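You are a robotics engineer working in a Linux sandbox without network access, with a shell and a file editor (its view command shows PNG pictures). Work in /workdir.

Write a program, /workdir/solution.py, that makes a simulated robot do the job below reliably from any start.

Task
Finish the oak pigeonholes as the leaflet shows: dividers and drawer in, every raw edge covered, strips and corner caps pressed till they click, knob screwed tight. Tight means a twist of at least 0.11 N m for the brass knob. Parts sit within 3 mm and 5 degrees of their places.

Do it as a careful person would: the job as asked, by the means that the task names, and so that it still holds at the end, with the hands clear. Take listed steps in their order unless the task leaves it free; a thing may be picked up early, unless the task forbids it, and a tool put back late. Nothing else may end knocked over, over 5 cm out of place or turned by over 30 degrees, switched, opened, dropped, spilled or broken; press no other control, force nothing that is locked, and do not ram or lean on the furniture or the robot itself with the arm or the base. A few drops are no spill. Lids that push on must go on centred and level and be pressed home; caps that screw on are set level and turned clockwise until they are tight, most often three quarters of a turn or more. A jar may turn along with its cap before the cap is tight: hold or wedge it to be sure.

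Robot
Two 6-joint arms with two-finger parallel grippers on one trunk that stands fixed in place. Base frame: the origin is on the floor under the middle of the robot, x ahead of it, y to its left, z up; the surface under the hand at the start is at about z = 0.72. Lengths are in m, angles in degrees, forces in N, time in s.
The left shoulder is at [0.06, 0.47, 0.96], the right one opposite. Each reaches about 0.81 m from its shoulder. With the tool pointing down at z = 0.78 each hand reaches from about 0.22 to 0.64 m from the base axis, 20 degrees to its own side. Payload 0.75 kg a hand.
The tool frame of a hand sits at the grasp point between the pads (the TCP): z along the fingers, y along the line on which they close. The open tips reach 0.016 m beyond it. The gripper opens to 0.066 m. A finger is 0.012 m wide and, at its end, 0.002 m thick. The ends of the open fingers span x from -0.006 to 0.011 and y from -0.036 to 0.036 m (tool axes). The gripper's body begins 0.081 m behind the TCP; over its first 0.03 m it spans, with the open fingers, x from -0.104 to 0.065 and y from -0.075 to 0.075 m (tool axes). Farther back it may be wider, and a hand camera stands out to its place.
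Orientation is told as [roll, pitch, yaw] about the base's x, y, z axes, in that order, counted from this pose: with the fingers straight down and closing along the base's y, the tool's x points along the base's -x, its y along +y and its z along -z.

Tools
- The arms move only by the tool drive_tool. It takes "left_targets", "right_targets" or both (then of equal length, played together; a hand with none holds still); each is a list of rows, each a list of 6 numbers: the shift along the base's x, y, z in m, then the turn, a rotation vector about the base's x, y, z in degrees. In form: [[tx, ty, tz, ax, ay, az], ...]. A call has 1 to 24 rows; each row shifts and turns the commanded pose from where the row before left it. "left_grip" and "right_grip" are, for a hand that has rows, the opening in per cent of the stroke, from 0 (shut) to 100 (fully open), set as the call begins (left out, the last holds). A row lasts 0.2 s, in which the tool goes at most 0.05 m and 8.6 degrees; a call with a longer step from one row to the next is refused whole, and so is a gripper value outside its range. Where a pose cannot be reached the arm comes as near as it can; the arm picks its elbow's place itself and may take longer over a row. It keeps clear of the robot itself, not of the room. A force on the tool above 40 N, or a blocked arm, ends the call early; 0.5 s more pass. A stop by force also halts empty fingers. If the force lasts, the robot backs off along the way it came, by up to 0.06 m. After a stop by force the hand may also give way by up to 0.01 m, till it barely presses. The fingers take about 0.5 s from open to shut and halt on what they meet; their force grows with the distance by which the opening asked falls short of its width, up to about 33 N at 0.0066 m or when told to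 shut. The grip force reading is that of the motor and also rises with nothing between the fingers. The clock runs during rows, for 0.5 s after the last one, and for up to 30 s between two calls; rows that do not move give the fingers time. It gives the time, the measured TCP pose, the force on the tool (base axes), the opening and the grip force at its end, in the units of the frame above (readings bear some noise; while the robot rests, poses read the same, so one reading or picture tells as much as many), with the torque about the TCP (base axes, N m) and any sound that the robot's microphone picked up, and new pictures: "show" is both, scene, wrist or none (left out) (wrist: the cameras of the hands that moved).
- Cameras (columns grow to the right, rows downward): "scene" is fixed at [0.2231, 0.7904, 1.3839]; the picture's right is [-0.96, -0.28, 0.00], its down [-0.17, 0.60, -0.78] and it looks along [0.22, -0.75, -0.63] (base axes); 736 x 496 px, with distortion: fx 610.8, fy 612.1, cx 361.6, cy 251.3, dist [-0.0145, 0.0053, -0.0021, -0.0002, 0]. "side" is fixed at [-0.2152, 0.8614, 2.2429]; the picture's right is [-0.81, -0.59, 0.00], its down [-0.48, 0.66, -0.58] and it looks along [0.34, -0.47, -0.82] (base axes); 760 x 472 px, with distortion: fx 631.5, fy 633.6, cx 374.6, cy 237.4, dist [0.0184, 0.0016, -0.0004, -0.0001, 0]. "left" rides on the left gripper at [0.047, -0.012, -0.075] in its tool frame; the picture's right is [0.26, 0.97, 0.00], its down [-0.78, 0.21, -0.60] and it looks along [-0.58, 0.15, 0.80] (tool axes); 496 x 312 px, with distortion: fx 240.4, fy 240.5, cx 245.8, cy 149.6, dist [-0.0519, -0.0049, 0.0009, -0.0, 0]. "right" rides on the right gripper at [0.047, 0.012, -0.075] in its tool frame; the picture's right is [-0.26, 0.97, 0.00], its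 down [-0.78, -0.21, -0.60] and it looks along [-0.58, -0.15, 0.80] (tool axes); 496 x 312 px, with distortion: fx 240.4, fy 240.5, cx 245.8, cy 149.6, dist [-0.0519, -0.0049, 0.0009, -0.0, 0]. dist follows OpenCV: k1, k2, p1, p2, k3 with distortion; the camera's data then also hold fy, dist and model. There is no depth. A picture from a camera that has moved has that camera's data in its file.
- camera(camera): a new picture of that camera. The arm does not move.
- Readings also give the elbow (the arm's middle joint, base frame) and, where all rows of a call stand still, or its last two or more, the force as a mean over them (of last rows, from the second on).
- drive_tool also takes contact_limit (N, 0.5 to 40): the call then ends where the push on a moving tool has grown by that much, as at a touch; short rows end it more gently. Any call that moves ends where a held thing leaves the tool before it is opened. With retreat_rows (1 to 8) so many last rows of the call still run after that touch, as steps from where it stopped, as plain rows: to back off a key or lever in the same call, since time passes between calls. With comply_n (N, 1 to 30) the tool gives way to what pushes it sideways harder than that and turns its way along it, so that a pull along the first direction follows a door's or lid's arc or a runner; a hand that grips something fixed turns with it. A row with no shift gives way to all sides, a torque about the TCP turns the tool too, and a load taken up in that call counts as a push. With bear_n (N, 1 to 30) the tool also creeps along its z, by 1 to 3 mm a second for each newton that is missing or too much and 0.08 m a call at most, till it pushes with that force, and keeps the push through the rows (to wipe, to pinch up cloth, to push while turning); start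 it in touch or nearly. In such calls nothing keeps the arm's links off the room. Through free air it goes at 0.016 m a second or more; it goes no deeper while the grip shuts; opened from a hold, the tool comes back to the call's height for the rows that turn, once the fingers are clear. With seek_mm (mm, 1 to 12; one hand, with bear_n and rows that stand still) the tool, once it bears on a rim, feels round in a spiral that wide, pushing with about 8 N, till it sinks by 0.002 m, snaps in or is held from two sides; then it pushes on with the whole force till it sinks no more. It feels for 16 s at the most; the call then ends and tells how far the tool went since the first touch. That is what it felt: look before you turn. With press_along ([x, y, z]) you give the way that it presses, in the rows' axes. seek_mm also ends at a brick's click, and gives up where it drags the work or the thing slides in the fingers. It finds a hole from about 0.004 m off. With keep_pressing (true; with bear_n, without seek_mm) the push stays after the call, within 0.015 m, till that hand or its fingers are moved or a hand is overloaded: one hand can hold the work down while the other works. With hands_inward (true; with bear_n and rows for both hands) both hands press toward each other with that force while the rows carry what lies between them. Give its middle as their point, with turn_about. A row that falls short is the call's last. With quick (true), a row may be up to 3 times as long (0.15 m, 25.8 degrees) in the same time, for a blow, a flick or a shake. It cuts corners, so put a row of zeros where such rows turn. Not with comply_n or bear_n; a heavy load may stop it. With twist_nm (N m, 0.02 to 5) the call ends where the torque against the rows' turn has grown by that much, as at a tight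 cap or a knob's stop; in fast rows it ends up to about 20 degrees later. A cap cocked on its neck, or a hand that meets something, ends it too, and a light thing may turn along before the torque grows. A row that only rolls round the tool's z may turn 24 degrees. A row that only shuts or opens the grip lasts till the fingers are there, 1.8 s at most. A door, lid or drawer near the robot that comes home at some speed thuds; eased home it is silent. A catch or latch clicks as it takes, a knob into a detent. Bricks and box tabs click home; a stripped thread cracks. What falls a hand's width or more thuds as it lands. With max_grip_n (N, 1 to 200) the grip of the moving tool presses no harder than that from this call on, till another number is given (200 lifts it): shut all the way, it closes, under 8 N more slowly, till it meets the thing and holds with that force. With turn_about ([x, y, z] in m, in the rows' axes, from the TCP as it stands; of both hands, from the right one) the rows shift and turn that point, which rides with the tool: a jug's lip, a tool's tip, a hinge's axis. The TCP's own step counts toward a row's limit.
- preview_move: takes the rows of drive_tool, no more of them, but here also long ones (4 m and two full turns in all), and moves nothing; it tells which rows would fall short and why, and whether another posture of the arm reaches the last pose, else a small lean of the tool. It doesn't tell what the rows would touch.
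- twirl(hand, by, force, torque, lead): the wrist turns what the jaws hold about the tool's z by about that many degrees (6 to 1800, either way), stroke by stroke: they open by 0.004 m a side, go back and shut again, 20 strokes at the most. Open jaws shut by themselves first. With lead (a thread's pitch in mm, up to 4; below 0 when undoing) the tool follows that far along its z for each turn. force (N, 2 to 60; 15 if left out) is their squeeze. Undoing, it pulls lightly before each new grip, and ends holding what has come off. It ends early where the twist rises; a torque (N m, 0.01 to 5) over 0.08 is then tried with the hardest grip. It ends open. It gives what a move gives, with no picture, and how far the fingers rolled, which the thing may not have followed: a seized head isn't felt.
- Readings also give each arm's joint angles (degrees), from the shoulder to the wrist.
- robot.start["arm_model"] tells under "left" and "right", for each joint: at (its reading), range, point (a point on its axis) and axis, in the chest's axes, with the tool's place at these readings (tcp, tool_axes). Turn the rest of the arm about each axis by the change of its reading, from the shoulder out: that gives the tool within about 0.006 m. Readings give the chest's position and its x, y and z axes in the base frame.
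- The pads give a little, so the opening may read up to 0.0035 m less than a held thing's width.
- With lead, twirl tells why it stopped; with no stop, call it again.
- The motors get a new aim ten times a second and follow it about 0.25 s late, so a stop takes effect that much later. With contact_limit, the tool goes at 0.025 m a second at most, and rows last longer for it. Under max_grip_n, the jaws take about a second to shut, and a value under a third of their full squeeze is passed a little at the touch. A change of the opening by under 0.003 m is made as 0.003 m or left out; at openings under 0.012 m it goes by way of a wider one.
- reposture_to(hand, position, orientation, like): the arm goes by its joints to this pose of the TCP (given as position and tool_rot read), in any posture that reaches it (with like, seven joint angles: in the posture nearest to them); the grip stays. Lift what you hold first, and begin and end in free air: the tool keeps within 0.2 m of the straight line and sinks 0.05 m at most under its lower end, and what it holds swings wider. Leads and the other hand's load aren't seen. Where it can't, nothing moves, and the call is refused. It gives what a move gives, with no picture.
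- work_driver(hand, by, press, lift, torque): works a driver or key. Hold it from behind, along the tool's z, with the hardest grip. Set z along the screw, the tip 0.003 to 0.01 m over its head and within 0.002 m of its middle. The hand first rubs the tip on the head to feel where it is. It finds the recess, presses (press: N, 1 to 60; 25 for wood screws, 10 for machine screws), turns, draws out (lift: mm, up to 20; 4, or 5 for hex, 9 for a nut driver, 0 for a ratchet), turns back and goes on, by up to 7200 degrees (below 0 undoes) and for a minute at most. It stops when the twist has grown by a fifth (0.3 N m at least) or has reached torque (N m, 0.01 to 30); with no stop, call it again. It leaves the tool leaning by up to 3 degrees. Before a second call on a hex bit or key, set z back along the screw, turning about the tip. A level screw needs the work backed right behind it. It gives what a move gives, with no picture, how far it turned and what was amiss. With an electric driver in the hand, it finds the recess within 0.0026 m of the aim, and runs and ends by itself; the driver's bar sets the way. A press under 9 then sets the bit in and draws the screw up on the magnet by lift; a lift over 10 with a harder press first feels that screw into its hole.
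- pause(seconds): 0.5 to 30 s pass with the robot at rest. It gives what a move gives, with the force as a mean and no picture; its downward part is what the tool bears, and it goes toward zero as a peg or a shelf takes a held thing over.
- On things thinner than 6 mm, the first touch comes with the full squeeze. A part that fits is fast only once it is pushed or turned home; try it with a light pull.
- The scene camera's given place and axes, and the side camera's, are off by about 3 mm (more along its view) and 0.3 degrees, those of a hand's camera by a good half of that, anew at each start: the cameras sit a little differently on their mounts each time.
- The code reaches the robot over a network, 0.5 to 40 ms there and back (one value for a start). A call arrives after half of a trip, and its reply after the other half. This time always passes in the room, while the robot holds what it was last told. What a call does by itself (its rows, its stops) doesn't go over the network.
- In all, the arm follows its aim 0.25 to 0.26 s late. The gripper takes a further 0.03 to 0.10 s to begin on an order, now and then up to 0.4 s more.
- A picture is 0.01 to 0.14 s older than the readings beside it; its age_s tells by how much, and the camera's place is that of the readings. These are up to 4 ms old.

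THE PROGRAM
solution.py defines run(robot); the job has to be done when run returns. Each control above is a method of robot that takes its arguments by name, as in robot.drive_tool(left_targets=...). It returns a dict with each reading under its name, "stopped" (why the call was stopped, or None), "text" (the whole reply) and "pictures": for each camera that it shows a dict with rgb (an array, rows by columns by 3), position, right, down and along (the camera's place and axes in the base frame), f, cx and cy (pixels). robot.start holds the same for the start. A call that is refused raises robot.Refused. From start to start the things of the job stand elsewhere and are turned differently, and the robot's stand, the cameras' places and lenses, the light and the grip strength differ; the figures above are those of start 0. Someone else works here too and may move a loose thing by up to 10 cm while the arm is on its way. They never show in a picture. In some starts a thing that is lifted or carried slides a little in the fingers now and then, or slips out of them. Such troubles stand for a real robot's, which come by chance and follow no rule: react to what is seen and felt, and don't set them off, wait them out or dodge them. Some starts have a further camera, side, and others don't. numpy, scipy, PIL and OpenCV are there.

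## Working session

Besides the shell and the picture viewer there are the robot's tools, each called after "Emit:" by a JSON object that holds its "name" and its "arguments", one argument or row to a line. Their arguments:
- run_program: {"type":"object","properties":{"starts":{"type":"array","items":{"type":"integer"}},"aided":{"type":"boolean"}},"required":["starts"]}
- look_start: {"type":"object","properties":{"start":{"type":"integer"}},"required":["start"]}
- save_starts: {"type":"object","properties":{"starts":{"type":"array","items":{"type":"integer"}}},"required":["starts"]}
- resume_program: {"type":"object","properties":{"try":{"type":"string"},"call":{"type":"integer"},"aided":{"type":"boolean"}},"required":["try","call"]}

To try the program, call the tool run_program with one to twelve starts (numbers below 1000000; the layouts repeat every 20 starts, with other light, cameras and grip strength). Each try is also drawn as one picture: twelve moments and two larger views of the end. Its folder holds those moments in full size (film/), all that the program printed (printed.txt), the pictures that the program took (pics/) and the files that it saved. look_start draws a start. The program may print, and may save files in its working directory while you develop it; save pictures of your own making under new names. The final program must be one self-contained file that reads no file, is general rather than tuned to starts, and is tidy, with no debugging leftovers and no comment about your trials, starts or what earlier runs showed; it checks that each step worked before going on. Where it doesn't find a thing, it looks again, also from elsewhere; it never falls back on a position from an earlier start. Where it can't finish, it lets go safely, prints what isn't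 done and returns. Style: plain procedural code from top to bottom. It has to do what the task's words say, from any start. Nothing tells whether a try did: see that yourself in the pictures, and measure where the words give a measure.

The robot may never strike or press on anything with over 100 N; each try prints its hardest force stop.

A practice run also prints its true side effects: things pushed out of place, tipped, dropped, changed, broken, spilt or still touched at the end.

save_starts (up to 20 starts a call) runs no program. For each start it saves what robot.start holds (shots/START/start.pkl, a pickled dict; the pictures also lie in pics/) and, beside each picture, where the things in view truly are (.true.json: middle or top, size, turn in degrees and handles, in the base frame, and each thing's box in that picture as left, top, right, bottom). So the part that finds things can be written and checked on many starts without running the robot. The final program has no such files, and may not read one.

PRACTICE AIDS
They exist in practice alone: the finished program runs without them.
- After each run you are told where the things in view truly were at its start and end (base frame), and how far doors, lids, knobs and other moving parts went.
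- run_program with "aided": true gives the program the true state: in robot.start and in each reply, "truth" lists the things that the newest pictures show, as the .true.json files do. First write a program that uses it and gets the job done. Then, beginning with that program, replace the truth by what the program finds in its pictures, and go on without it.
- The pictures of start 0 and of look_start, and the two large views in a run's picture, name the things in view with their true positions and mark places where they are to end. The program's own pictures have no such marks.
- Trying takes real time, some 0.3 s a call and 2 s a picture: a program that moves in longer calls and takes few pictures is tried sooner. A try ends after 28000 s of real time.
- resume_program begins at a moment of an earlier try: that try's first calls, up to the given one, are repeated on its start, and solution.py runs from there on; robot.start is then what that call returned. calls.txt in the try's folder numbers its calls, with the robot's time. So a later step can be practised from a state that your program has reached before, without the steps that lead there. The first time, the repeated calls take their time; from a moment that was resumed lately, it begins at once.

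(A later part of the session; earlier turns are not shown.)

```bash
cd /workdir; cat src/h_job.py
```

```text
# ---------------------------------------------------------------- getting about and looking

TRAVEL_HEIGHT = 135.0
PARKED = {"left": tool_at((-90, 330, 210), 0), "right": tool_at((-90, -330, 210), 0)}
CARCASS_PLAY = spread(0.6, 0.6, 0.1, 0.02, 0.02, 0.15)
IN_NEST = spread(0.4, 0.4, 0.15, 0.2, 0.2, 0.6)
ASTRAY = spread(3, 3, 0.3, 0.2, 0.2, 3)


def travel_pose(cell, arm, T):
    """The pose above T at which the hand and its load pass over everything, drawn in if that is far out."""
    lowest = apply(T, TIP)[2]
    if arm["held"]:
        lowest = min(lowest, apply(T @ arm["grasp"], (0, 0, -cell["parts"][arm["held"]]["foot"][2]))[2])
    T = raised(T, max(TRAVEL_HEIGHT - lowest, 0))
    way = to_shoulder(arm, T)
    return pose(*way[:2] * max(1 - 578 / np.linalg.norm(way), 0)) @ T


def way_to(cell, arm, target):
    """Poses up, across and down to the target on which the wrist neither straightens nor runs out of turn, or None."""
    up, over = travel_pose(cell, arm, tool_pose(arm)), travel_pose(cell, arm, target)
    for higher, (gone, turned, spin) in product((0, 70), ((0.5, 0.5, 0), (0.8, 0, 0), (0.2, 1, 0), (0.5, 0.5, 180))):
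        via = shifted(shifted(up, gap(over, up) * np.repeat((gone, turned), 3)), (0, 0, higher, 0, 0, spin))
        way = [up, via, over, target] if higher or spin or gone != turned else [up, over, target]
        try:
            joint_path(arm, way, 35, 7)
        except Trouble:
            continue
        return way
    return None


def travel(cell, arm, target, **options):
    """Takes the hand over everything to the target."""
    for _ in range(3):
        way = way_to(cell, arm, target)
        if way is None:
            break
        move(cell, arm, *way, **options)
        if np.linalg.norm(gap(target, tool_pose(arm))[:3]) < 12:
            return
    raise Trouble(f"the {arm['hand']} hand doesn't get to {np.round(target[:3, 3])}")


def call_up(cell, hand):
    """Gives one arm, with the other parked out of its way."""
    for other, arm in cell["arms"].items():
        if other != hand and np.linalg.norm(gap(PARKED[other], tool_pose(arm))[:3]) > 30:
            travel(cell, arm, PARKED[other])
    cell["arms"][hand]["cov"][BASE, BASE] += CARCASS_PLAY
    return cell["arms"][hand]


def look(cell, arm, at_carcass=False):
    """Takes a picture and corrects the hand and its load by it; gives the view, or None if nothing fitted."""
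    view = picture_from(cell, arm)
    known = [name for name in cell["bodies"] if name not in cell["loose"] and name != arm["held"]]
    good = at_carcass and locate_hand(cell, arm, view, ["carcass"] + cell["fitted"])
    good = good or locate_hand(cell, arm, view, known)
    if arm["held"]:
        locate_held(cell, arm, view)
    SNAP(cell)
    return view if good else None


def see_part(cell, arm, view, name, prior):
    """Corrects a part's pose from a hand's view: True if it is there, False if not, None if it is out of sight."""
    T, fitted, shown = fit_body(cell["bodies"], view, tool_pose(arm) @ arm["mount"], name, cell["bodies"][name][1], prior)
    NOTE("see", name, gap(T, cell["bodies"][name][1]), fitted, shown)
    if shown < 12:
        return None
    if fitted > 0.45 * shown:
        place_body(cell, name, T)
    return fitted > (0.45 if name in cell["loose"] else 0.25) * shown


def search_view(cell, view, camera, name):
    """Looks for a part that has been moved but still stands upright; tells whether it was found."""
    shape, last = cell["bodies"][name]
    found, most = None, 20
    for T in likely_poses(view, camera, shape, pose(*last[:2, 3], cell["parts"][name]["foot"][2]), 130, 5):
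        T, fitted, shown = fit_body(cell["bodies"], view, camera, name, T, ASTRAY)
        NOTE("search", name, to_step(T), fitted, shown)
        merit = fitted * (1.15 if T[:3, 0] @ last[:3, 0] > 0 else 1.0)
        if fitted > 0.55 * shown and merit > most:
            found, most = T, merit
    if found is not None:
        place_body(cell, name, found)
        cell["loose"].add(name)
    return found is not None


def search(cell, name):
    """Looks for a missing part from several sides."""
    x, y = cell["bodies"][name][1][:2, 3]
    arm = call_up(cell, "left" if y > 0 else "right")
    for dx, dy, yaw in ((-90, 0, 0), (-50, 60, -50), (-50, -60, 50), (-140, 0, 0), (-20, 0, 0)):
        spot = tool_at((max(x + dx, -150), y + dy, 220), yaw)
        if way_to(cell, arm, spot):
            travel(cell, arm, spot)
            view = look(cell, arm)
            if view and search_view(cell, view, tool_pose(arm) @ arm["mount"], name):
                return
    raise Trouble(f"the {name} is nowhere to be seen")


# ---------------------------------------------------------------- taking a part

def still_there(cell, arm, name):
    """Looks whether the part, and the loose things about it, are where they were thought to be."""
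    view = look(cell, arm)
    if not view:
        return None
    for other in [name] + sorted(cell["loose"] - {name}):
        if see_part(cell, arm, view, other, ASTRAY if other in cell["loose"] else IN_NEST) is False:
            search(cell, other)
            return False
    return True


def take(cell, arm, part, plan):
    """Picks the part up; tells whether that worked."""
    name, width = part["name"], part["size"][1]

    def above(height):
        return raised(cell["bodies"][name][1] @ inv(plan["grasp"]), height)

    travel(cell, arm, above(max(plan["depth"] + 35, 115 - apply(above(0), TIP)[2])), grip=width + OPEN_TO_TAKE)
    for height, stride in ((plan["depth"] + 14, 15), (0, 7)):
        if still_there(cell, arm, name) is False:
            return False
        move(cell, arm, above(height), stride=stride)
    look(cell, arm)
    if np.linalg.norm(gap(above(0), tool_pose(arm))[:3]) > 1.0:
        move(cell, arm, above(0))
    set_grip(cell, arm, 0)
    NOTE("grip", name, arm["width"], gap(tool_pose(arm), above(0)))
    if abs(arm["width"] - width + 1.2) > 2.5:
        set_grip(cell, arm, width + OPEN_TO_TAKE)
        move(cell, arm, above(plan["depth"] + 20), stride=10)
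        return False
    # The closing fingers centre the part and turn it square to their faces.
    off = to_step(pose(*-TIP) @ inv(tool_pose(arm)) @ cell["bodies"][name][1] @ inv(plan["grasp"]) @ pose(*TIP))
    arm["grasp"] = arm["grasped"] = pose(*TIP) @ from_step(off * (1, 0, 1, 0, 1, 0)) @ pose(*-TIP) @ plan["grasp"]
    arm["held"], arm["play"] = name, spread(0.5, 0.3, 0.4, 1.2, 0.25 if part["hold"] else 1.0, 0.8)
    cell["loose"].discard(name)
    move(cell, arm, raised(tool_pose(arm), 20), stride=5)
    return True


# ---------------------------------------------------------------- putting a part in

def entry_tool(arm, part, plan, *where):
    return entry_pose(part, plan, *where) @ inv(arm["grasp"])


def guide(cell, arm, part, plan, where, force, **options):
    """Leads the held part toward an entry pose while its foot pushes with a force (toward the corner, and up)."""
    force = (plan["seat"] @ pose(yaw=plan["yaw"]))[:3, :3] @ np.multiply(force, (*plan["lead"], 1))
    foot = apply(arm["grasp"], (apply(inv(arm["grasp"]), TIP)[0], 0, -part["foot"][2]))
    bear(cell, arm, (entry_tool(arm, part, plan, *where), force), point=foot, **options)
    NOTE("guide", np.array(where, float), to_step(inv(entry_pose(part, plan, 0, 0, 0)) @ cell["bodies"][part["name"]][1]), cell["reply"][arm["hand"] + "_force"])


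def depth_in(cell, part, plan):
    """How deep the held part's foot is in its hole: at the end that is held, or else at the higher end."""
    length, _, depth = part["foot"]
    ends = [(part["hold"] or s * length / 2, 0, -depth) for s in (-1, 1)]
    ends = apply(cell["bodies"][part["name"]][1] @ pose(yaw=plan["yaw"]), ends)
    return plan["seat"][2, 3] - depth + part["travel"] - ends[:, 2].max()


def off_middle(cell, part, plan):
    """How far the held part's foot lies off the middle of its hole, toward the leading corner."""
    foot = pose(yaw=plan["yaw"]) @ pose(part["hold"], 0, -part["foot"][2])
    return (inv(plan["seat"] @ foot) @ cell["bodies"][part["name"]][1] @ foot)[:2, 3] * plan["lead"]


def enter(cell, arm, part, plan, shift):
    """Sets a corner of the tilted foot into the hole, slides it into the hole's corner and stands the part up."""
    short = shift - np.array(part["short"])
    move(cell, arm, entry_tool(arm, part, plan, *short, 20, 1, 1), stride=12)
    look(cell, arm, True)
    move(cell, arm, entry_tool(arm, part, plan, *short, 6 + 4 * (part["kind"] == "strip"), 1, 1), stride=5)
    for x, y, z, dip, roll, force in part["entry"]:
        where = short[0] if x is None else x, short[1] if y is None else y, z, dip, roll
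        guide(cell, arm, part, plan, where, force, stride=1.5, turn=1.2)
    depth = -part["entry"][-1][2]
    NOTE("level", part["name"], depth_in(cell, part, plan), "of", depth)
    if depth_in(cell, part, plan) < (0.4 if part["loose"] < 20 else 0.7) * depth:
        return False
    depth = min(part["loose"], 12)
    lower(cell, arm, part, plan, depth, 3)
    look(cell, arm, True)
    NOTE("entered", part["name"], depth_in(cell, part, plan), "of", depth)
    return depth_in(cell, part, plan) > 0.6 * depth


def lower(cell, arm, part, plan, goal, tries):
    """Lets the part down the middle of its hole to a depth; where it catches, it is eased up and aside."""
    detours = np.array([(0, 0), (-0.8, -0.3), (0.8, 0.6), (-1.6, 0.8), (0, -1.2), (1.6, 0), (-2.4, -0.8), (0.6, 1.6)])
    aside, caught = np.zeros(2), 0
    while caught < tries and depth_in(cell, part, plan) < goal - 1.5:
        depth = depth_in(cell, part, plan)
        aim = min(depth + (7 if depth < 24 or caught else 25), goal + 0.5)
        aside = detours[caught % len(detours)] - 0.5 * np.clip(off_middle(cell, part, plan) - aside, -2, 2)
        if caught and depth > 8:
            guide(cell, arm, part, plan, (*aside, 4 - depth), (0, 0, 0))
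        guide(cell, arm, part, plan, (*aside, -aim), (0, 0, -1 - 0.3 * caught), stride=5)
        caught = caught + 1 if depth_in(cell, part, plan) < depth + 0.45 * (aim - depth) else 0
    return caught < tries


def press_held(cell, arm, part, plan):
    """Presses the held part harder and harder until it clicks; tells whether it is well down in its hole."""
    for force in (8, 12, 16):
        if "snap" not in cell["heard"]:
            guide(cell, arm, part, plan, (0, 0, -part["travel"]), (0, 0, -force))
    down = "snap" in cell["heard"] or depth_in(cell, part, plan) > part["travel"] - 2.5
    guide(cell, arm, part, plan, (0, 0, -part["travel"]), (0, 0, 0))
    return down


def pressing_pose(arm, point):
    """The tool's pose with the edge of its fingertips on a point, leaning no more than the arm's reach demands."""
    way = -to_shoulder(arm, tool_at(point, 0))
    for lean in range(10, 50, 5):
        T = pose(*point, np.degrees(np.arctan2(way[1], way[0])), -lean) @ DOWN @ pose(*-TIP_EDGE)
        if np.linalg.norm(to_shoulder(arm, T)) < EASY_REACH:
            break
    return T


def press_home(cell, arm, part, seat):
    """Presses on the part's top with the shut fingers; tells whether it clicked or, if it has no catch, is down."""
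    clicks = part["kind"] != "drawer"
    for along in {"strip": (0, 0.3, -0.3), "cap": (0,), "drawer": (0.15, -0.15)}[part["kind"]]:
        spot = pressing_pose(arm, apply(seat, (along * part["size"][0], 0, 0)))
        travel(cell, arm, raised(spot, 22), grip=0)
        look(cell, arm, True)
        move(cell, arm, raised(spot, 3), stride=6)
        for force in (10, 15, 21) if clicks else (3, 7, 12):
            bear(cell, arm, (spot, (0, 0, -force)), point=TIP_EDGE)
            NOTE("press", force, gap(tool_pose(arm), spot), cell["reply"][arm["hand"] + "_force"])
            home = "snap" in cell["heard"] if clicks else gap(tool_pose(arm), spot)[2] < 1.8
            if home:
                break
        bear(cell, arm, (raised(spot, 2), (0, 0, 0)), (raised(spot, 18), (0, 0, 0)), point=TIP_EDGE, stride=6)
        if home:
            return True
    return False


def leave(cell, arm, part, plan):
    """Opens the fingers and lifts the hand off the part."""
    set_grip(cell, arm, part["size"][1] + OPEN_TO_LEAVE)
    arm["held"] = None
    place_body(cell, part["name"], raised(plan["seat"], 0.6 * (part["kind"] in CLICKING)))
    move(cell, arm, raised(tool_pose(arm), plan["depth"] + 14), stride=10)


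def stand_down(cell, arm, part, plan):
    """Stands the held part on the board."""
    travel(cell, arm, raised(plan["seat"], 100) @ inv(arm["grasp"]))
    for height, stride in ((25, 15), (5, 6)):
        look(cell, arm)
        move(cell, arm, raised(plan["seat"], height) @ inv(arm["grasp"]), stride=stride)
    bear(cell, arm, (raised(plan["seat"], -1) @ inv(arm["grasp"]), (0, 0, -1)))
    leave(cell, arm, part, plan)
    cell["loose"].add(part["name"])


def insert(cell, arm, part, plan):
    """Puts the held part into the plan's seat and leaves it there."""
    arm["cov"][BASE, BASE] += CARCASS_PLAY
    travel(cell, arm, travel_pose(cell, arm, entry_tool(arm, part, plan, 0, 0, 20, 1, 1)))
    look(cell, arm, True)
    for shift in ((0, 0), (-1.2, -0.6), (0.8, 0.8), (-1.5, 0.8), (1, -1.2), (-2.5, -1.5), (0, 0)):
        if enter(cell, arm, part, plan, shift):
            if part["loose"] > 20:
                if not lower(cell, arm, part, plan, part["loose"], 12) and depth_in(cell, part, plan) < part["loose"] - 5:
                    raise Trouble(f"the {part['name']} sticks")
                guide(cell, arm, part, plan, (0, 0, -part["loose"]), (0, 0, 0))
            if part["kind"] != "cap" or not plan["final"] or press_held(cell, arm, part, plan):
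                return leave(cell, arm, part, plan)
        guide(cell, arm, part, plan, (0, 0, 15), (0, 0, 0), stride=4)
    raise Trouble(f"the {part['name']} doesn't go in")


def fit_part(cell, part):
    """Takes a part home, by way of the other hand where one doesn't reach."""
    name = part["name"]
    for _ in range(8):
        plan = plan_carry(cell, part)
        NOTE("PLAN", name, plan["dev"], plan["final"])
        arm = call_up(cell, plan["hand"])
        if not take(cell, arm, part, plan):
            continue
        cell["heard"] = ""
        (stand_down if plan["place"] is STAND else insert)(cell, arm, part, plan)
        home = plan["final"] and part["kind"] in ("divider", "knob")
        if part["kind"] in CLICKING and "snap" in cell["heard"]:
            twin = next(other for other in cell["parts"].values() if other["home"] is plan["place"])
            twin["home"], part["home"], home = part["home"], twin["home"], True
        if home or plan["final"] and press_home(cell, arm, part, plan["seat"]):
            place_body(cell, name, plan["seat"])
            cell["fitted"].append(name)
            return
        CHECK(cell, "staged " + name)
    raise Trouble(f"the {name} doesn't get home")


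# ---------------------------------------------------------------- the knob

STROKE, KNOB_OPENING, TIGHT_TWIST = 176.0, 38.0, 0.15


def roll(cell, arm, angle, sink=0.0, **options):
    """Turns the last joint alone, with the aim lowered by some mm meanwhile; gives the angle turned and the reply."""
    start, before = arm["aim"], arm["joints"][5]
    aims = [raised(start, -sink) @ pose(yaw=yaw) for yaw in np.linspace(0, angle, 23)]
    reply = send(cell, arm, aims + [start @ pose(yaw=angle)], **options)
    return abs(arm["joints"][5] - before), reply


def tighten_knob(cell):
    """Turns the knob clockwise, stroke by stroke, until a stroke gets nowhere against the twist."""
    home = cell["parts"]["knob"]["home"]

    def tool(yaw, height):
        return pose(*home[:2, 3], RIM + STRIP_HEAD + height, yaw) @ DOWN @ pose(z=-TIP[2])

    arm = call_up(cell, min(cell["arms"], key=lambda hand: np.linalg.norm(to_shoulder(cell["arms"][hand], home @ DOWN))))
    ahead = np.degrees(np.arctan2(*-to_shoulder(arm, tool(0, 0))[1::-1]))
    travel(cell, arm, tool(ahead, 45), grip=KNOB_OPENING + 8)
    look(cell, arm, True)
    move(cell, arm, tool(ahead + STROKE / 2, 45))
    for stroke in range(26):
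        start = tool(ahead + STROKE / 2, max(9 - 0.3 * stroke, 5.5))
        look(cell, arm, True)
        for _ in range(3):
            if np.any(np.abs(gap(start, tool_pose(arm))[:3]) > (1.3, 1.3, 3)):
                move(cell, arm, start, stride=8)
        set_grip(cell, arm, 0)
        NOTE("knob gripped", stroke, arm["width"], gap(tool_pose(arm), start), cell["reply"][arm["hand"] + "_grasp_force"], cell["reply"][arm["hand"] + "_ft_torque"])
        turned, reply = roll(cell, arm, STROKE, 3.0, twist_nm=TIGHT_TWIST) if arm["width"] > 20 else (0, {"stopped": None})
        NOTE("knob turned", turned, arm["width"], gap(tool_pose(arm), start), cell["reply"][arm["hand"] + "_force"], cell["reply"][arm["hand"] + "_ft_torque"], reply["stopped"], cell["heard"])
        set_grip(cell, arm, KNOB_OPENING)
        if reply["stopped"] and turned < 40:
            break
        roll(cell, arm, -turned)
    move(cell, arm, raised(tool_pose(arm), 40), stride=10)
    move(cell, arm, tool(ahead, 45))
    view = look(cell, arm, True)
    see_part(cell, arm, view, "knob", spread(0.6, 0.6, 3, 0.5, 0.5, 0.5))
    call_up(cell, "left")
    call_up(cell, "right")


# ---------------------------------------------------------------- the job

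def find_start(cell):
    """Finds the kit with the fixed cameras, then each hand with its own."""
    pictures = {name: picture for name, picture in cell["reply"]["pictures"].items() if name not in cell["arms"]}
    for swing in (0, -30, 25, None):
        kits = (find_kit(cell["bodies"], picture) for picture in pictures.values())
        kit = next((kit for kit in kits if kit is not None), None)
        if kit is not None:
            break
        if swing is None:
            raise Trouble("the kit is nowhere to be seen")
        for arm in cell["arms"].values():
            move(cell, arm, forward(arm["geometry"], np.array([swing, 0, 85, 0, 85, swing]))[0])
        pictures = {name: cell["robot"].camera(camera=name)["pictures"][name] for name in pictures}
    for arm in cell["arms"].values():
        arm["base"] = inv(kit)
        move(cell, arm, PARKED[arm["hand"]])
    for (hand, arm), side in zip(cell["arms"].items(), (1, -1)):
        seen = 0
        for x, y, yaw in ((-120, 200, -30), (-90, 330, 0), (-130, 260, -15), (-60, 280, -50), (-90, 330, 0)):
            move(cell, arm, tool_at((x, side * y, 200), side * yaw))
            seen += look(cell, arm) is not None
            if seen == 2:
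                break
        else:
            raise Trouble(f"the {hand} hand's camera doesn't find the kit")


def run(robot):
    parts = kit_parts()
    cell = {"robot": robot, "reply": robot.start, "heard": "", "parts": parts, "bodies": kit_bodies(parts),
            "fitted": [], "loose": {"drawer"}, "arms": {hand: new_arm(robot.start, hand) for hand in PARKED}}
    for hand, arm in cell["arms"].items():
        calibrate_mount(arm, robot.start["pictures"][hand])
    find_start(cell)
    for part in parts.values():
        fit_part(cell, part)
```

```bash
cd /workdir; cat src/f_move.py src/g_plan.py src/e_track.py
```

```text
# ---------------------------------------------------------------- moving

JOINT_STRIDE = 13.0


def shifted(T, step):
    """The pose after a shift and a turn about its own origin, both in the parent's axes."""
    out = from_step(np.asarray(step, float))
    out[:3, :3] = out[:3, :3] @ T[:3, :3]
    out[:3, 3] += T[:3, 3]
    return out


def between(start, end, stride, turn):
    """Poses along the straight way, at most a stride (mm) and a turn (degrees) apart."""
    way = gap(end, start)
    count = max(1, int(np.ceil(max(np.linalg.norm(way[:3]) / stride, np.linalg.norm(way[3:]) / turn))))
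    return [shifted(start, way * (i + 1) / count) for i in range(count)]


def send(cell, arm, aims, **options):
    """Commands these poses (base frame) row by row; gives the reply."""
    rows, last = [], arm["aim"]
    for aim in aims:
        for T in between(last, aim, 49, 8.5):
            rows.append((gap(T, last) * (1e-3, 1e-3, 1e-3, 1, 1, 1)).tolist())
            last = T
    if "grip" in options:
        options[arm["hand"] + "_grip"] = float(np.clip(options.pop("grip") / 0.66, 0, 100))
    for first in range(0, len(rows), 24):
        reply = cell["robot"].drive_tool(**{arm["hand"] + "_targets": rows[first:first + 24]}, **options)
        take_readings(cell, reply)
        if reply["stopped"]:
            break
    arm["aim"] = last
    if reply["stopped"] or "out of reach" in reply["text"]:
        arm["slack"] = np.zeros(6)
        rest_aim(arm, 1.0)
    if reply["stopped"] and "twist_nm" not in options:
        raise Trouble(f"the {arm['hand']} hand was stopped: {reply['stopped']}")
    return reply


def rest_aim(arm, trust):
    """Draws the remembered aim toward the one that explains where the free arm has come to rest."""
    arm["aim"] = shifted(arm["aim"], trust * gap(aim_for(arm["geometry"], arm["joints"], arm["slack"]), arm["aim"]))


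def joint_path(arm, targets, stride, turn, start=None):
    """Joint readings along straight lines through the targets, and the number of each one's target."""
    T = tool_pose(arm) if start is None else start
    path, legs = [joints_for(arm, T, arm["joints"])[0]], [0]
    low, high = arm["geometry"]["range"].T
    for leg, target in enumerate(targets):
        steps = between(T, target, stride, turn)
        for i, T in enumerate(steps):
            joints, miss = joints_for(arm, T, path[-1])
            straight = joints[2] < 22 or joints[4] < 11
            if miss > 0.1 or straight or np.any(joints < low + 2) or np.any(joints > high - 2):
                raise Trouble(f"the {arm['hand']} arm can't reach {np.round(target[:3, 3])}")
            count = int(np.abs(joints - path[-1]).max() / JOINT_STRIDE) + 2
            path.extend(np.linspace(path[-1], joints, count)[1:])
            legs.extend(np.linspace(legs[-1], leg + (i + 1) / len(steps), count)[1:])
    return path, legs


def follow(cell, arm, path, forces, point, **options):
    """Leads the joints along a path in spite of droop and friction, while a point of the tool pushes with forces."""
    aims, last = [], path[0]
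    for joints, force in zip(path[1:], forces[1:]):
        T, J, _ = forward(arm["geometry"], joints)
        force = force @ arm["base"][:3, :3]
        load = SOFTNESS * (np.degrees(force @ J[:3]) + np.cross(T[:3, :3] @ point, force) @ J[3:]) / 1000
        turning = np.abs(joints + load - last) > 0.06
        arm["slack"] = np.where(turning, np.sign(joints + load - last), arm["slack"])
        last = np.where(turning, joints + load, last)
        aims.append(aim_for(arm["geometry"], joints, arm["slack"], load))
    return send(cell, arm, aims + aims[-1:], **options)


def move(cell, arm, *targets, stride=35.0, turn=7.0, **options):
    """Takes the tool through free air by these true poses of the kit's frame."""
    path, _ = joint_path(arm, targets, stride, turn)
    reply = follow(cell, arm, path, np.zeros((len(path), 3)), TIP, **options)
    rest_aim(arm, 0.6)
    arm["target"], arm["force"] = None, np.zeros(3)
    NOTE("move", arm["hand"], gap(tool_pose(arm), targets[-1]))
    return reply


def bear(cell, arm, *steps, point=TIP, stride=2.5, turn=1.0, **options):
    """Works in touch with things: each step is a pose to go toward and a force (N) to push with there."""
    targets, forces = zip(*steps)
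    path, legs = joint_path(arm, targets, stride, turn, arm["target"])
    forces = np.array([arm["force"], *forces], float)
    forces = np.array([np.interp(legs, np.arange(len(forces)), column) for column in forces.T]).T
    arm["target"], arm["force"] = targets[-1], forces[-1]
    return follow(cell, arm, path, forces, point, **options)


def set_grip(cell, arm, width, **options):
    return send(cell, arm, [arm["aim"]], grip=width, **options)


def picture_from(cell, arm):
    reply = send(cell, arm, [arm["aim"]], show="wrist")
    return hand_view(arm, reply["pictures"][arm["hand"]])


def tool_at(point, yaw, lean=0.0):
    """The tool's pose with its fingertips at this point; a positive lean points them along the yaw's direction."""
    return pose(*point, yaw, -lean) @ DOWN @ pose(*-TIP)


# ---------------------------------------------------------------- planning how a part is carried

WRIST = np.array([0.0, 0.0, -200.0])
EASY_REACH, FULL_REACH = 555.0, 590.0
PALM = np.array([(x, s * y, z) for x, y, z in ((-20, 75, -81), (20, 75, -81), (-104, 25, -81), (62, 28, -68))
                 for s in (-1, 1)], float)
STAND = pose(-152, 0, 84, 90)
OPEN_TO_TAKE, OPEN_TO_LEAVE = 14.0, 9.0


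def raised(T, height):
    return pose(z=height) @ T


def to_shoulder(arm, T):
    """The way from the wrist to the shoulder when the tool has this pose."""
    return apply(arm["base"], arm["geometry"]["points"][1]) - apply(T, WRIST)


def reaches(arm, T):
    joints, miss = joints_for(arm, T, np.array([40.0, 20.0, 80.0, 0.0, 70.0, 40.0]))
    joints[5] = (joints[5] + 180) % 360 - 180
    low, high = arm["geometry"]["range"].T
    return miss < 0.1 and joints[4] > 15 and np.all((joints > low + 15) & (joints < high - 15))


def hand_is_clear(bodies, T, width):
    """Whether the hand keeps off all bodies at this pose and opening."""
    hulls = [(hull + (0, min(width, 66) / 2, 0)) * (1, side, 1) for hull in FINGER_HULLS for side in (-1, 1)] + [PALM]
    points = np.concatenate([np.linspace(a, b, 20) for hull in hulls for i, a in enumerate(hull) for b in hull[:i]])
    margin = np.clip(0.5 + 0.15 * (TIP[2] - points[:, 2]), 0.5, 4.0)
    for shape, place in bodies.values():
        local = apply(inv(place) @ T, points)
        for lo, hi in shape["solids"]:
            if np.any(np.linalg.norm(local - np.clip(local, lo, hi), axis=1) < margin):
                return False
    return True


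def entry_pose(part, plan, x, y, z, dip=0.0, roll=0.0):
    """The part's pose with the leading corner of its foot this far from the corner of the hole's mouth.

    x and y count toward that corner; dip and roll are shares of the part's full tilt.
    """
    (sx, sy), (length, width, depth) = plan["lead"], part["foot"]
    corner = pose(yaw=plan["yaw"]) @ pose(sx * length / 2, sy * width / 2, -depth)
    pitch = dip * np.degrees(part["dip"] / part["size"][0])
    tilt = pose(sx * x, sy * y, z, 0, sx * pitch, -sy * roll * part["roll"])
    return raised(plan["seat"], part["travel"]) @ corner @ tilt @ inv(corner)


def plan_fits(cell, part, start, plan):
    """Whether the arm reaches all poses of a plan and the hand keeps clear in them."""
    arm, to_tool, width = cell["arms"][plan["hand"]], inv(plan["grasp"]), part["size"][1]
    others = {name: body for name, body in cell["bodies"].items() if name != part["name"]}
    take, tilted = start @ to_tool, entry_pose(part, plan, 0, 0, part["entry"][0][2], 1, 1) @ to_tool
    leave = entry_pose(part, plan, 0, 0, -part["loose"]) @ to_tool
    poses = [take, raised(take, 50), leave, raised(leave, part["loose"] + 10), raised(tilted, 25)]
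    return (all(np.linalg.norm(to_shoulder(arm, T)) < FULL_REACH and reaches(arm, T) for T in poses)
            and hand_is_clear({**others, "part": (part["shape"], start)}, take, width + OPEN_TO_TAKE)
            and hand_is_clear(others, leave, width + OPEN_TO_LEAVE)
            and (part["kind"] not in CLICKING or hand_is_clear(others, raised(tilted, 1.5), width)))


def best_grip(cell, part, start, goal):
    """The easiest way for one hand to take a part from one pose to another, or None."""
    length, plans = part["size"][0], []
    bulk = length * part["size"][1] * part["foot"][2]
    alongs = np.multiply(part["alongs"], length)
    for depth, yaw, lean, along in product(part["depths"], part["yaws"], range(0, 45, 5), alongs):
        to_tool = pose(yaw=yaw) @ tool_at((part["hold"] + along, 0, 6 * np.sin(np.radians(lean)) - depth), 0, lean)
        effort = (lean / 30) ** 2 + (along / length / 0.18) ** 2 + (bulk * along / 1.5e6) ** 2
        effort += (part["depths"][0] - depth) / 12
        for (hand, arm), turn in product(cell["arms"].items(), part["turns"]):
            seat = goal @ pose(yaw=turn)
            tools = start @ to_tool, raised(seat, part["travel"]) @ to_tool
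            ways = [to_shoulder(arm, T) for T in tools]
            if max(map(np.linalg.norm, ways)) < FULL_REACH:
                strain = sum((max(np.linalg.norm(way) - EASY_REACH, 0) / 20) ** 2 for way in ways)
                twist = sum(np.arctan2(way @ T[:3, 1], way @ T[:3, 0]) ** 2 for way, T in zip(ways, tools)) / 5
                lead = np.where(ways[1] @ (seat @ pose(yaw=yaw))[:3, :2] > 0, 1, -1)
                lead[0] = np.sign(part["hold"]) or lead[0]
                plans.append({"cost": effort + strain + twist, "hand": hand, "grasp": inv(to_tool), "depth": depth,
                              "yaw": yaw, "seat": seat, "lead": lead, "place": goal, "final": goal is part["home"]})
                plans[-1]["dev"] = (hand, depth, yaw, lean, round(along), turn, [round(np.linalg.norm(w)) for w in ways])  # DEV
    plans.sort(key=lambda plan: plan["cost"])
    return next((plan for plan in plans if plan_fits(cell, part, start, plan)), None)


def resting_places(cell, part):
    """Where one hand can leave a part for the other: free-standing, or loose in a like part's empty place."""
    if part["kind"] == "divider":
        return [STAND]
    return [other["home"] for name, other in cell["parts"].items()
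            if name not in cell["fitted"] and other is not part and other["size"] == part["size"]]


def plan_carry(cell, part):
    """The next leg of a part's way home."""
    start = cell["bodies"][part["name"]][1]
    plans = [best_grip(cell, part, start, part["home"])]
    if not plans[0] or plans[0]["cost"] > 3.5:
        for place in resting_places(cell, part):
            first, second = best_grip(cell, part, start, place), best_grip(cell, part, place, part["home"])
            if first and second:
                plans.append({**first, "cost": first["cost"] + second["cost"] + 3})
    plans = [plan for plan in plans if plan]
    if not plans:
        raise Trouble(f"no hand can take the {part['name']} to its place")
    return min(plans, key=lambda plan: plan["cost"])


# ---------------------------------------------------------------- where the hands really are

BASE, OFFSETS, MOUNT, LOCAL = (slice(i, i + 6) for i in range(0, 24, 6))
LOCAL_SPREAD = spread(0.6, 0.6, 0.6, 0.14, 0.14, 0.14)
SLACKER = spread(1.6, 1, 2, 0.8, 4, 1.2)
FINGER_HULLS = [np.array([(-1.5, 0, 16), (8.3, 0, 16), (8.3, 2, 16), (-1.5, 2, 16), (-28, 7, -60), (-28, 30, -60),
                          (22, 6, -50), (22, 30, -50)], float),
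                np.array([(x, y, z) for x, z in ((20, -44), (31, -52), (31, -66), (0, -66)) for y in (7, 30)], float)]
FINGER_LINES = np.array([[(-2.64, 0.22, 12), (-19.39, 4.78, -35)], [(9.03, 3.45, 12), (18.52, 23.6, -35)]])
TIP, TIP_EDGE = np.array([3.4, 0.0, 15.8]), np.array([8.5, 0.0, 15.8])


def new_arm(start, hand):
    """An arm's readings, and the errors that lie between them and its true pose in the kit's frame."""
    geometry, tool = arm_geometry(start, hand), read_tool(start, hand)
    joints = inverse(geometry, tool, np.array(start[hand + "_joint angles"])[JOINTS])[0]
    cov = spread(6, 6, 6, 0.4, 0.4, 0.4, 0.5, 0.7, 0.9, 2, 2, 1.5, 1.2, 1.2, 1.8, 0.2, 0.2, 0.2, 0, 0, 0, 0, 0, 0)
    cov[LOCAL, LOCAL] = LOCAL_SPREAD
    return {"hand": hand, "geometry": geometry, "joints": joints, "width": start[hand + "_grip_width"] * 1000,
            "base": pose(), "offsets": np.zeros(6), "local": np.zeros(6), "cov": cov,
            "mount": inv(tool) @ read_picture(start["pictures"][hand])["stated"],
            "aim": forward(geometry, joints + droop(geometry, joints))[0], "slack": np.zeros(6),
            "target": None, "force": np.zeros(3), "held": None, "grasp": pose(), "grasped": pose(), "play": None}


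def tool_pose(arm):
    return arm["base"] @ forward(arm["geometry"], arm["joints"] + arm["offsets"])[0] @ from_step(arm["local"])


def joints_for(arm, target, near):
    """The joint readings at which the tool truly has this pose, and by how much they miss it."""
    wanted = inv(arm["base"]) @ target @ inv(from_step(arm["local"]))
    joints, miss = inverse(arm["geometry"], wanted, near + arm["offsets"])
    return joints - arm["offsets"], miss


def take_readings(cell, reply):
    """Follows both arms to their new readings; what was learnt for one spot fades as a hand leaves it."""
    cell["reply"] = reply
    cell["heard"] += str(reply.get("heard") or "")
    for hand, arm in cell["arms"].items():
        tool = read_tool(reply, hand)
        moved = gap(tool, forward(arm["geometry"], arm["joints"])[0])
        kept = np.exp(-np.linalg.norm(moved[:3]) / 250 - np.linalg.norm(moved[3:]) / 60 - 0.01)
        arm["joints"] = inverse(arm["geometry"], tool, np.array(reply[hand + "_joint angles"])[JOINTS])[0]
        arm["width"] = reply[hand + "_grip_width"] * 1000
        arm["local"] *= kept
        arm["cov"][LOCAL] *= kept
        arm["cov"][:, LOCAL] *= kept
        arm["cov"][LOCAL, LOCAL] += (1 - kept ** 2) * LOCAL_SPREAD
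        if arm["held"]:
            place_body(cell, arm["held"], tool_pose(arm) @ arm["grasp"])


def place_body(cell, name, T):
    cell["bodies"][name] = (cell["bodies"][name][0], T)


def camera_errors(arm):
    """How each of the arm's errors moves its camera, as a step in the camera's frame."""
    T, J, _ = forward(arm["geometry"], arm["joints"] + arm["offsets"])
    from_tool = step_map(inv(arm["mount"]))
    in_tool = np.r_[T[:3, :3].T @ J[:3], T[:3, :3].T @ J[3:]]
    return np.c_[step_map(inv(tool_pose(arm) @ arm["mount"])), from_tool @ in_tool, np.eye(6), from_tool]


def correct_arm(arm, H, step, info):
    """Spreads a measured step over the arm's errors (a Kalman update)."""
    cov, prior = arm["cov"], H @ arm["cov"] @ H.T
    info = np.linalg.solve(np.eye(6) + info @ spread(0.15, 0.15, 0.15, 0.05, 0.05, 0.05), info)
    change = cov @ H.T @ np.linalg.solve(prior, step)
    cov -= cov @ H.T @ np.linalg.solve(np.eye(6) + info @ prior, info) @ H @ cov
    arm["cov"] = (cov + cov.T) / 2
    arm["base"] = from_step(change[BASE]) @ arm["base"]
    arm["offsets"] += change[OFFSETS]
    arm["mount"] = arm["mount"] @ from_step(change[MOUNT])
    arm["local"] += change[LOCAL]


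def finger_points(arm, points, side):
    """Points of one finger in the camera's frame."""
    return apply(inv(arm["mount"]), (points + (0, arm["width"] / 2, 0)) * (1, side, 1))


def hand_view(arm, picture):
    """A hand camera's picture with its own fingers masked."""
    view = read_picture(picture)
    fingers = np.zeros(view["robot"].shape, np.uint8)
    for side in (-1, 1):
        for hull in FINGER_HULLS:
            mixes = np.linspace(hull[:, None], hull[None], 5).reshape(-1, 3)
            pixels = project(view, finger_points(arm, mixes, side))
            cv2.fillConvexPoly(fingers, cv2.convexHull(np.round(pixels).astype(np.int32)), 1)
    view["robot"] = np.maximum(view["robot"], cv2.dilate(fingers, np.ones((3, 3), np.uint8)))
    return view


def calibrate_mount(arm, picture):
    """Finds how the camera sits on the hand from the outline of the fingers."""
    view = read_picture(picture)
    view["robot"][:] = 0
    for reach, tries in ((14, 60), (4, 0)):
        points, normals = [], []
        for side in (-1, 1):
            middle = project(view, finger_points(arm, FINGER_LINES.mean((0, 1)), side))
            for ends in FINGER_LINES:
                line = finger_points(arm, np.linspace(*ends, 30), side)
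                pixels = project(view, line)
                normal = np.gradient(pixels, axis=0)[:, ::-1] * (1, -1)
                normal *= np.sign(normal[15] @ (pixels[15] - middle)) / np.hypot(*normal.T)[:, None]
                points.append(line)
                normals.append(normal)
        points = np.concatenate(points)
        edges = {"point": points, "pixel": project(view, points), "normal": np.concatenate(normals),
                 "before": np.full(len(points), ROBOT), "after": np.full(len(points), TABLE)}
        offsets, scores, _ = edge_candidates(view, edges, reach, 3)
        step, info = solve_edges(-edge_jacobian(view, edges, pose()), offsets, scores, np.zeros(6),
                                 arm["cov"][MOUNT, MOUNT], tries)
        arm["mount"] = arm["mount"] @ from_step(step)
    correct_arm(arm, np.eye(24)[MOUNT], np.zeros(6), info / 4)


def locate_hand(cell, arm, view, wanted):
    """Corrects the arm's pose from a picture of things whose poses are known; tells whether they fitted."""
    H = camera_errors(arm)
    camera = tool_pose(arm) @ arm["mount"]
    step, info, fitted, shown = match(view, cell["bodies"], camera, wanted, camera, H @ arm["cov"] @ H.T, "camera")
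    good = fitted > max(30, 0.45 * shown)
    if good:
        correct_arm(arm, H, step, info)
    NOTE("hand", arm["hand"], step, fitted, shown, "" if good else "BAD")
    return good


def locate_held(cell, arm, view):
    """Corrects where the held part sits in the fingers; tells whether it has slid."""
    tool, name = tool_pose(arm), arm["held"]
    place_body(cell, name, tool @ arm["grasped"])
    scene = view, cell["bodies"], tool @ arm["mount"], [name], tool @ pose(*TIP)
    step, _, fitted, shown = match(*scene, arm["play"], "bodies")
    fall = np.r_[tool[2, :3] * (4, 0, 4), 0, 0, 0]
    far_step, _, far_fitted, far_shown = match(*scene, np.outer(fall, fall) + arm["play"] * SLACKER, "bodies")
    slid = far_fitted > max(1.06 * fitted + 5, 0.5 * far_shown)
    NOTE("held", step, fitted, shown, "| far", far_step, far_fitted, far_shown, "SLID" if slid else "")
    if slid or fitted > 0.35 * shown:
        arm["grasp"] = pose(*TIP) @ from_step(far_step if slid else step) @ pose(*-TIP) @ arm["grasped"]
    if slid:
        arm["grasped"] = arm["grasp"]
    place_body(cell, name, tool @ arm["grasp"])
    return slid
```

```bash
cd /workdir; cat src/d_kin.py src/c_wsearch.py dev/harness.py dev/mk.py dev/lg.sh tmp/j1.py
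```

```text
# ---------------------------------------------------------------- the arms' joints

JOINTS = [0, 1, 3, 4, 5, 6]
SOFTNESS = np.array([1.0, 0.28, 0.27, 1.8, 1.05, 5.3])
SAG = np.array([0.0, 0.15, 0.12, 0.35, 0.35, 0.35])
FRICTION = np.array([0.28, 0.0, 0.38, 0.11, 0.12, 0.25])
LOAD_FRICTION = np.array([0.0, 0.62, 0.0, 0.0, 0.0, 0.0])
DOWN = np.diag([-1.0, 1.0, -1.0, 1.0])


def arm_geometry(start, hand):
    model = start["arm_model"][hand]
    chest = np.array(start["chest position"])
    tool = np.eye(4)
    tool[:3, :3] = Rotation.from_matrix(np.array(model["tool_axes"]).T).as_matrix()
    tool[:3, 3] = (model["tcp"] + chest) * 1000
    axes = np.array(model["axis"])[JOINTS]
    return {"at": np.array(model["at"])[JOINTS], "range": np.array(model["range"])[JOINTS], "tool": tool,
            "points": (np.array(model["point"])[JOINTS] + chest) * 1000,
            "axes": axes / np.linalg.norm(axes, axis=1, keepdims=True)}


def forward(geometry, joints):
    """The tool's pose, its motion (mm, degrees; base axes) per degree of each joint, and the joints' places."""
    turns = Rotation.from_rotvec(geometry["axes"] * np.radians(joints - geometry["at"])[:, None]).as_matrix()
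    T, axes, points = np.eye(4), [], []
    for turn, axis, point in zip(turns, geometry["axes"], geometry["points"]):
        axes.append(T[:3, :3] @ axis)
        points.append(apply(T, point))
        link = np.eye(4)
        link[:3, :3], link[:3, 3] = turn, point - turn @ point
        T = T @ link
    T, axes, points = T @ geometry["tool"], np.array(axes), np.array(points)
    return T, np.r_[np.radians(np.cross(axes, T[:3, 3] - points)).T, axes.T], points


def gap(target, T):
    """The shift and turn, in the parent's axes, from the pose T to the target."""
    turn = Rotation.from_matrix(target[:3, :3] @ T[:3, :3].T).as_rotvec()
    return np.r_[target[:3, 3] - T[:3, 3], np.degrees(turn)]


def inverse(geometry, target, joints):
    """Joint angles for a pose, and by how much they miss it."""
    joints = np.array(joints, float)
    for _ in range(60):
        T, J, _ = forward(geometry, joints)
        miss = gap(target, T)
        if np.abs(miss).max() < 1e-3:
            break
        step = np.linalg.solve(J.T @ J + 1e-4 * np.eye(6), J.T @ miss)
        joints += step / max(1.0, np.abs(step).max() / 12)
        joints[2] = max(joints[2], 14.0)
    return joints, np.abs(miss).max()


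def read_tool(reply, hand):
    return pose(*np.array(reply[hand + "_position"]) * 1000, *reply[hand + "_tool_rot"][::-1]) @ DOWN


def droop(geometry, joints):
    """By how many degrees the arm's own weight holds each joint behind its aim."""
    T, J, points = forward(geometry, joints)
    torque = np.zeros(6)
    for carriers, mass, centre in ((2, 0.8, (points[1] + points[2]) / 2), (4, 0.7, (points[2] + points[4]) / 2),
                                   (6, 1.0, apply(T, (-20, 10, -120)))):
        lever = np.cross(centre - points[:carriers], (0, 0, 9.81e-3 * mass))
        torque[:carriers] += np.sum(lever * J[3:, :carriers].T, 1)
    return SAG * torque


def aim_for(geometry, joints, slack, load=0.0):
    """The command under which the joints come to these angles, moving in the directions of the slack."""
    sag = droop(geometry, joints)
    return forward(geometry, joints + sag + (FRICTION + LOAD_FRICTION * np.abs(sag)) * slack + load)[0]


# ---------------------------------------------------------------- searching

def top_view(view, camera, centre, half, scale):
    """The picture's changes of colour along x and y on the level plane through the centre."""
    steps = np.arange(-half, half + 1) * scale
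    points = apply(inv(camera), np.stack(np.broadcast_arrays(steps[None], steps[:, None], 0.0), -1) + centre)
    pixels = project(view, points)
    seen = in_frame(view, pixels, 3) & (points[..., 2] > 15) & (sample(view["robot"], pixels) == 0)
    colour = cv2.GaussianBlur(np.log(sample(view["rgb"], pixels) + 12) @ COLOUR_AXES.T, (0, 0), 1.0)
    seen = ndimage.binary_erosion(seen, iterations=2)[..., None]
    return np.gradient(colour, axis=1) * seen, np.gradient(colour, axis=0) * seen


def likely_poses(view, camera, shape, T, radius, count):
    """Level poses within a radius of T at which the outline of the shape's top shows best."""
    points, steps = shape["points"], shape["steps"]
    top = (points[:, 2] > points[:, 2].max() - 0.01) & (np.abs(steps[:, 2]) < 1e-6)
    points, steps = points[top], steps[top]
    size = np.hypot(*points[:, :2].T).max()
    scale = max(0.7, size / 70)
    own, half = int(size / scale) + 2, int((size + radius) / scale) + 2
    along_x, along_y = top_view(view, camera, T[:3, 3] + (0, 0, points[0, 2]), half, scale)
    normals = np.radians(np.arange(12) * 15)
    strengths = [np.linalg.norm(along_x * np.cos(a) + along_y * np.sin(a), axis=2) for a in normals]
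    strengths = [np.tanh((one - strengths[i - 6]) / 0.05).astype(np.float32) for i, one in enumerate(strengths)]
    yaws, scores = np.arange(0, 180, np.clip(np.degrees(2.5 * scale / size), 2, 15)), []
    for yaw in yaws:
        cells = np.round(apply(pose(yaw=yaw), points)[:, :2] / scale).astype(int) + own
        bins = np.round((np.degrees(np.arctan2(steps[:, 1], steps[:, 0])) + yaw + 90) / 15).astype(int) % 12
        score = 0
        for i in np.unique(bins):
            template = np.zeros((2 * own + 1, 2 * own + 1), np.float32)
            template[cells[bins == i, 1], cells[bins == i, 0]] = 1
            score = score + cv2.matchTemplate(strengths[i], template, cv2.TM_CCORR)
        scores.append(score)
    best, which = np.max(scores, 0), np.argmax(scores, 0)
    rows, columns = np.nonzero(best == ndimage.maximum_filter(best, int(8 / scale) | 1))
    order = np.argsort(-best[rows, columns])[:count]
    return [pose(*(T[:2, 3] + (np.array([column, row]) + own - half) * scale), T[2, 3], yaws[which[row, column]] + flip)
            for row, column in zip(rows[order], columns[order]) for flip in (0, 180)]


def find_kit(bodies, picture):
    """The kit's pose in the base frame from a fixed camera's picture, or None."""
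    view = read_picture(picture)
    found, most = None, 250
    for kit in likely_poses(view, view["stated"], bodies["carcass"][0], pose(450, 0, TABLE_TOP + 18), 250, 5):
        for prior in (spread(5, 5, 6, 0.3, 0.3, 1.5), spread(2, 2, 3, 0.2, 0.2, 0.5)):
            camera = inv(kit) @ view["stated"]
            step, _, fitted, shown = match(view, bodies, camera, list(bodies), pose(), prior, "camera")
            kit = kit @ inv(from_step(step))
            NOTE("kit", to_step(kit), fitted, shown)
            if fitted < 0.4 * shown:
                break
        if fitted > max(most, 0.55 * shown):
            found, most = kit, fitted
            if fitted > 0.7 * shown:
                break
    return found


def fit_body(bodies, view, camera, name, T, prior):
    """The pose near T at which a body fits the picture best, and how many of its edge points fit and are in view."""
    step, _, fitted, shown = match(view, {**bodies, name: (bodies[name][0], T)}, camera, [name], T, prior, "bodies")
    return T @ from_step(step), fitted, shown
# dev-only: logging proxy, checkpoints
import pickle,time,copy,os,traceback
np.set_printoptions(precision=2,suppress=True,linewidth=250)
DEV={'n':0,'t0':time.time(),'log':False}
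def NOTE(*a):
    if DEV['log']:
        with open('log.txt','a') as o: print(DEV['n'],*[round(float(x),2) if isinstance(x,float) else x for x in a],file=o)
class Proxy:
    def __init__(s,robot): s._r=robot; s.start=robot.start; s.Refused=robot.Refused; DEV['log']=True
    def __getattr__(s,name):
        f=getattr(s._r,name)
        def call(**k):
            r=f(**k); DEV['n']+=1
            ex=[l for l in r['text'].split('\n') if not l.startswith(('left_','right_','chest','clock','left joints','right joints'))]
            if ex and name!='camera': NOTE('***',name,ex)
            DEV['last']=r
            with open('replies.pkl','ab') as o: pickle.dump((DEV['n'],name,k,r),o)
            return r
        return call
def slim(cell):
    return copy.deepcopy({k:v for k,v in cell.items() if k not in('robot','reply','bodies','parts')})|{'poses':{n:b[1].copy() for n,b in cell['bodies'].items()}}
def SNAP(cell,tag=''):
    if DEV['log']:
        with open('states.pkl','ab') as o: pickle.dump((DEV['n'],tag,slim(cell)),o)
def CHECK(cell,tag):
    SNAP(cell,'CHECK '+tag); NOTE('== CHECK',tag,'clock',cell['reply']['clock'],'real',round(time.time()-DEV['t0']),'cpu',round(time.process_time()))
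def stream(path):
    with open(path,'rb') as f:
        while True:
            try: yield pickle.load(f)
            except (EOFError,pickle.UnpicklingError): return
def fatten(s):
    parts=kit_parts(); B=kit_bodies(parts); cell=copy.deepcopy(s); poses=cell.pop('poses')
    cell['parts']=parts; cell['bodies']={n:(B[n][0],poses[n]) for n in poses}
    return cell
def RESUME(robot,run,call):
    import glob
    d=sorted(glob.glob(f'/workdir/runs/{run}*'))[0]
    s=[s for n,t,s in stream(d+'/states.pkl') if n==call][-1]
    cell=fatten(s); cell['robot']=Proxy(robot); cell['reply']=robot.start; DEV['n']=call
    return cell
def FRESH(robot):
    parts = kit_parts()
    cell = {"robot": Proxy(robot), "reply": robot.start, "heard": "", "parts": parts, "bodies": kit_bodies(parts),
            "fitted": [], "loose": {"drawer"}, "arms": {hand: new_arm(robot.start, hand) for hand in PARKED}}
    for hand, arm in cell["arms"].items():
        calibrate_mount(arm, robot.start["pictures"][hand])
    find_start(cell); CHECK(cell,'start')
    return cell
def START(): return int(os.getcwd().split('start')[-1])
def JOB(cell,only=None,knob=True):
    try:
        for name,part in cell['parts'].items():
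            if name not in cell['fitted'] and (only is None or name in only):
                fit_part(cell,part); CHECK(cell,name)
        if knob: tighten_knob(cell); CHECK(cell,'tight')
    except Exception:
        NOTE('FAILED',traceback.format_exc()); print(traceback.format_exc()[-300:]); CHECK(cell,'failed')
import sys,glob
src=''.join(open(f).read() for f in sorted(glob.glob('/workdir/src/*.py')))
src=src.replace('COUNT(length)','int(length / 1.5) + 1')
open('/workdir/solution.py','w').write(src+'\n\n'+open('/workdir/dev/harness.py').read()+'\n\n'+open(sys.argv[1]).read())
#!/bin/bash
# lg.sh RUN from to [grep -E pattern]
awk -v a=$2 -v b=$3 '$1+0>=a && $1+0<=b' /workdir/runs/$1*/log.txt | grep -E "${4:-.}" | tr -s ' ' | sed 's/\[ /[/g; s/ \]/]/g' | cut -c1-${W:-170}
def run(robot):
    JOB(FRESH(robot))
```

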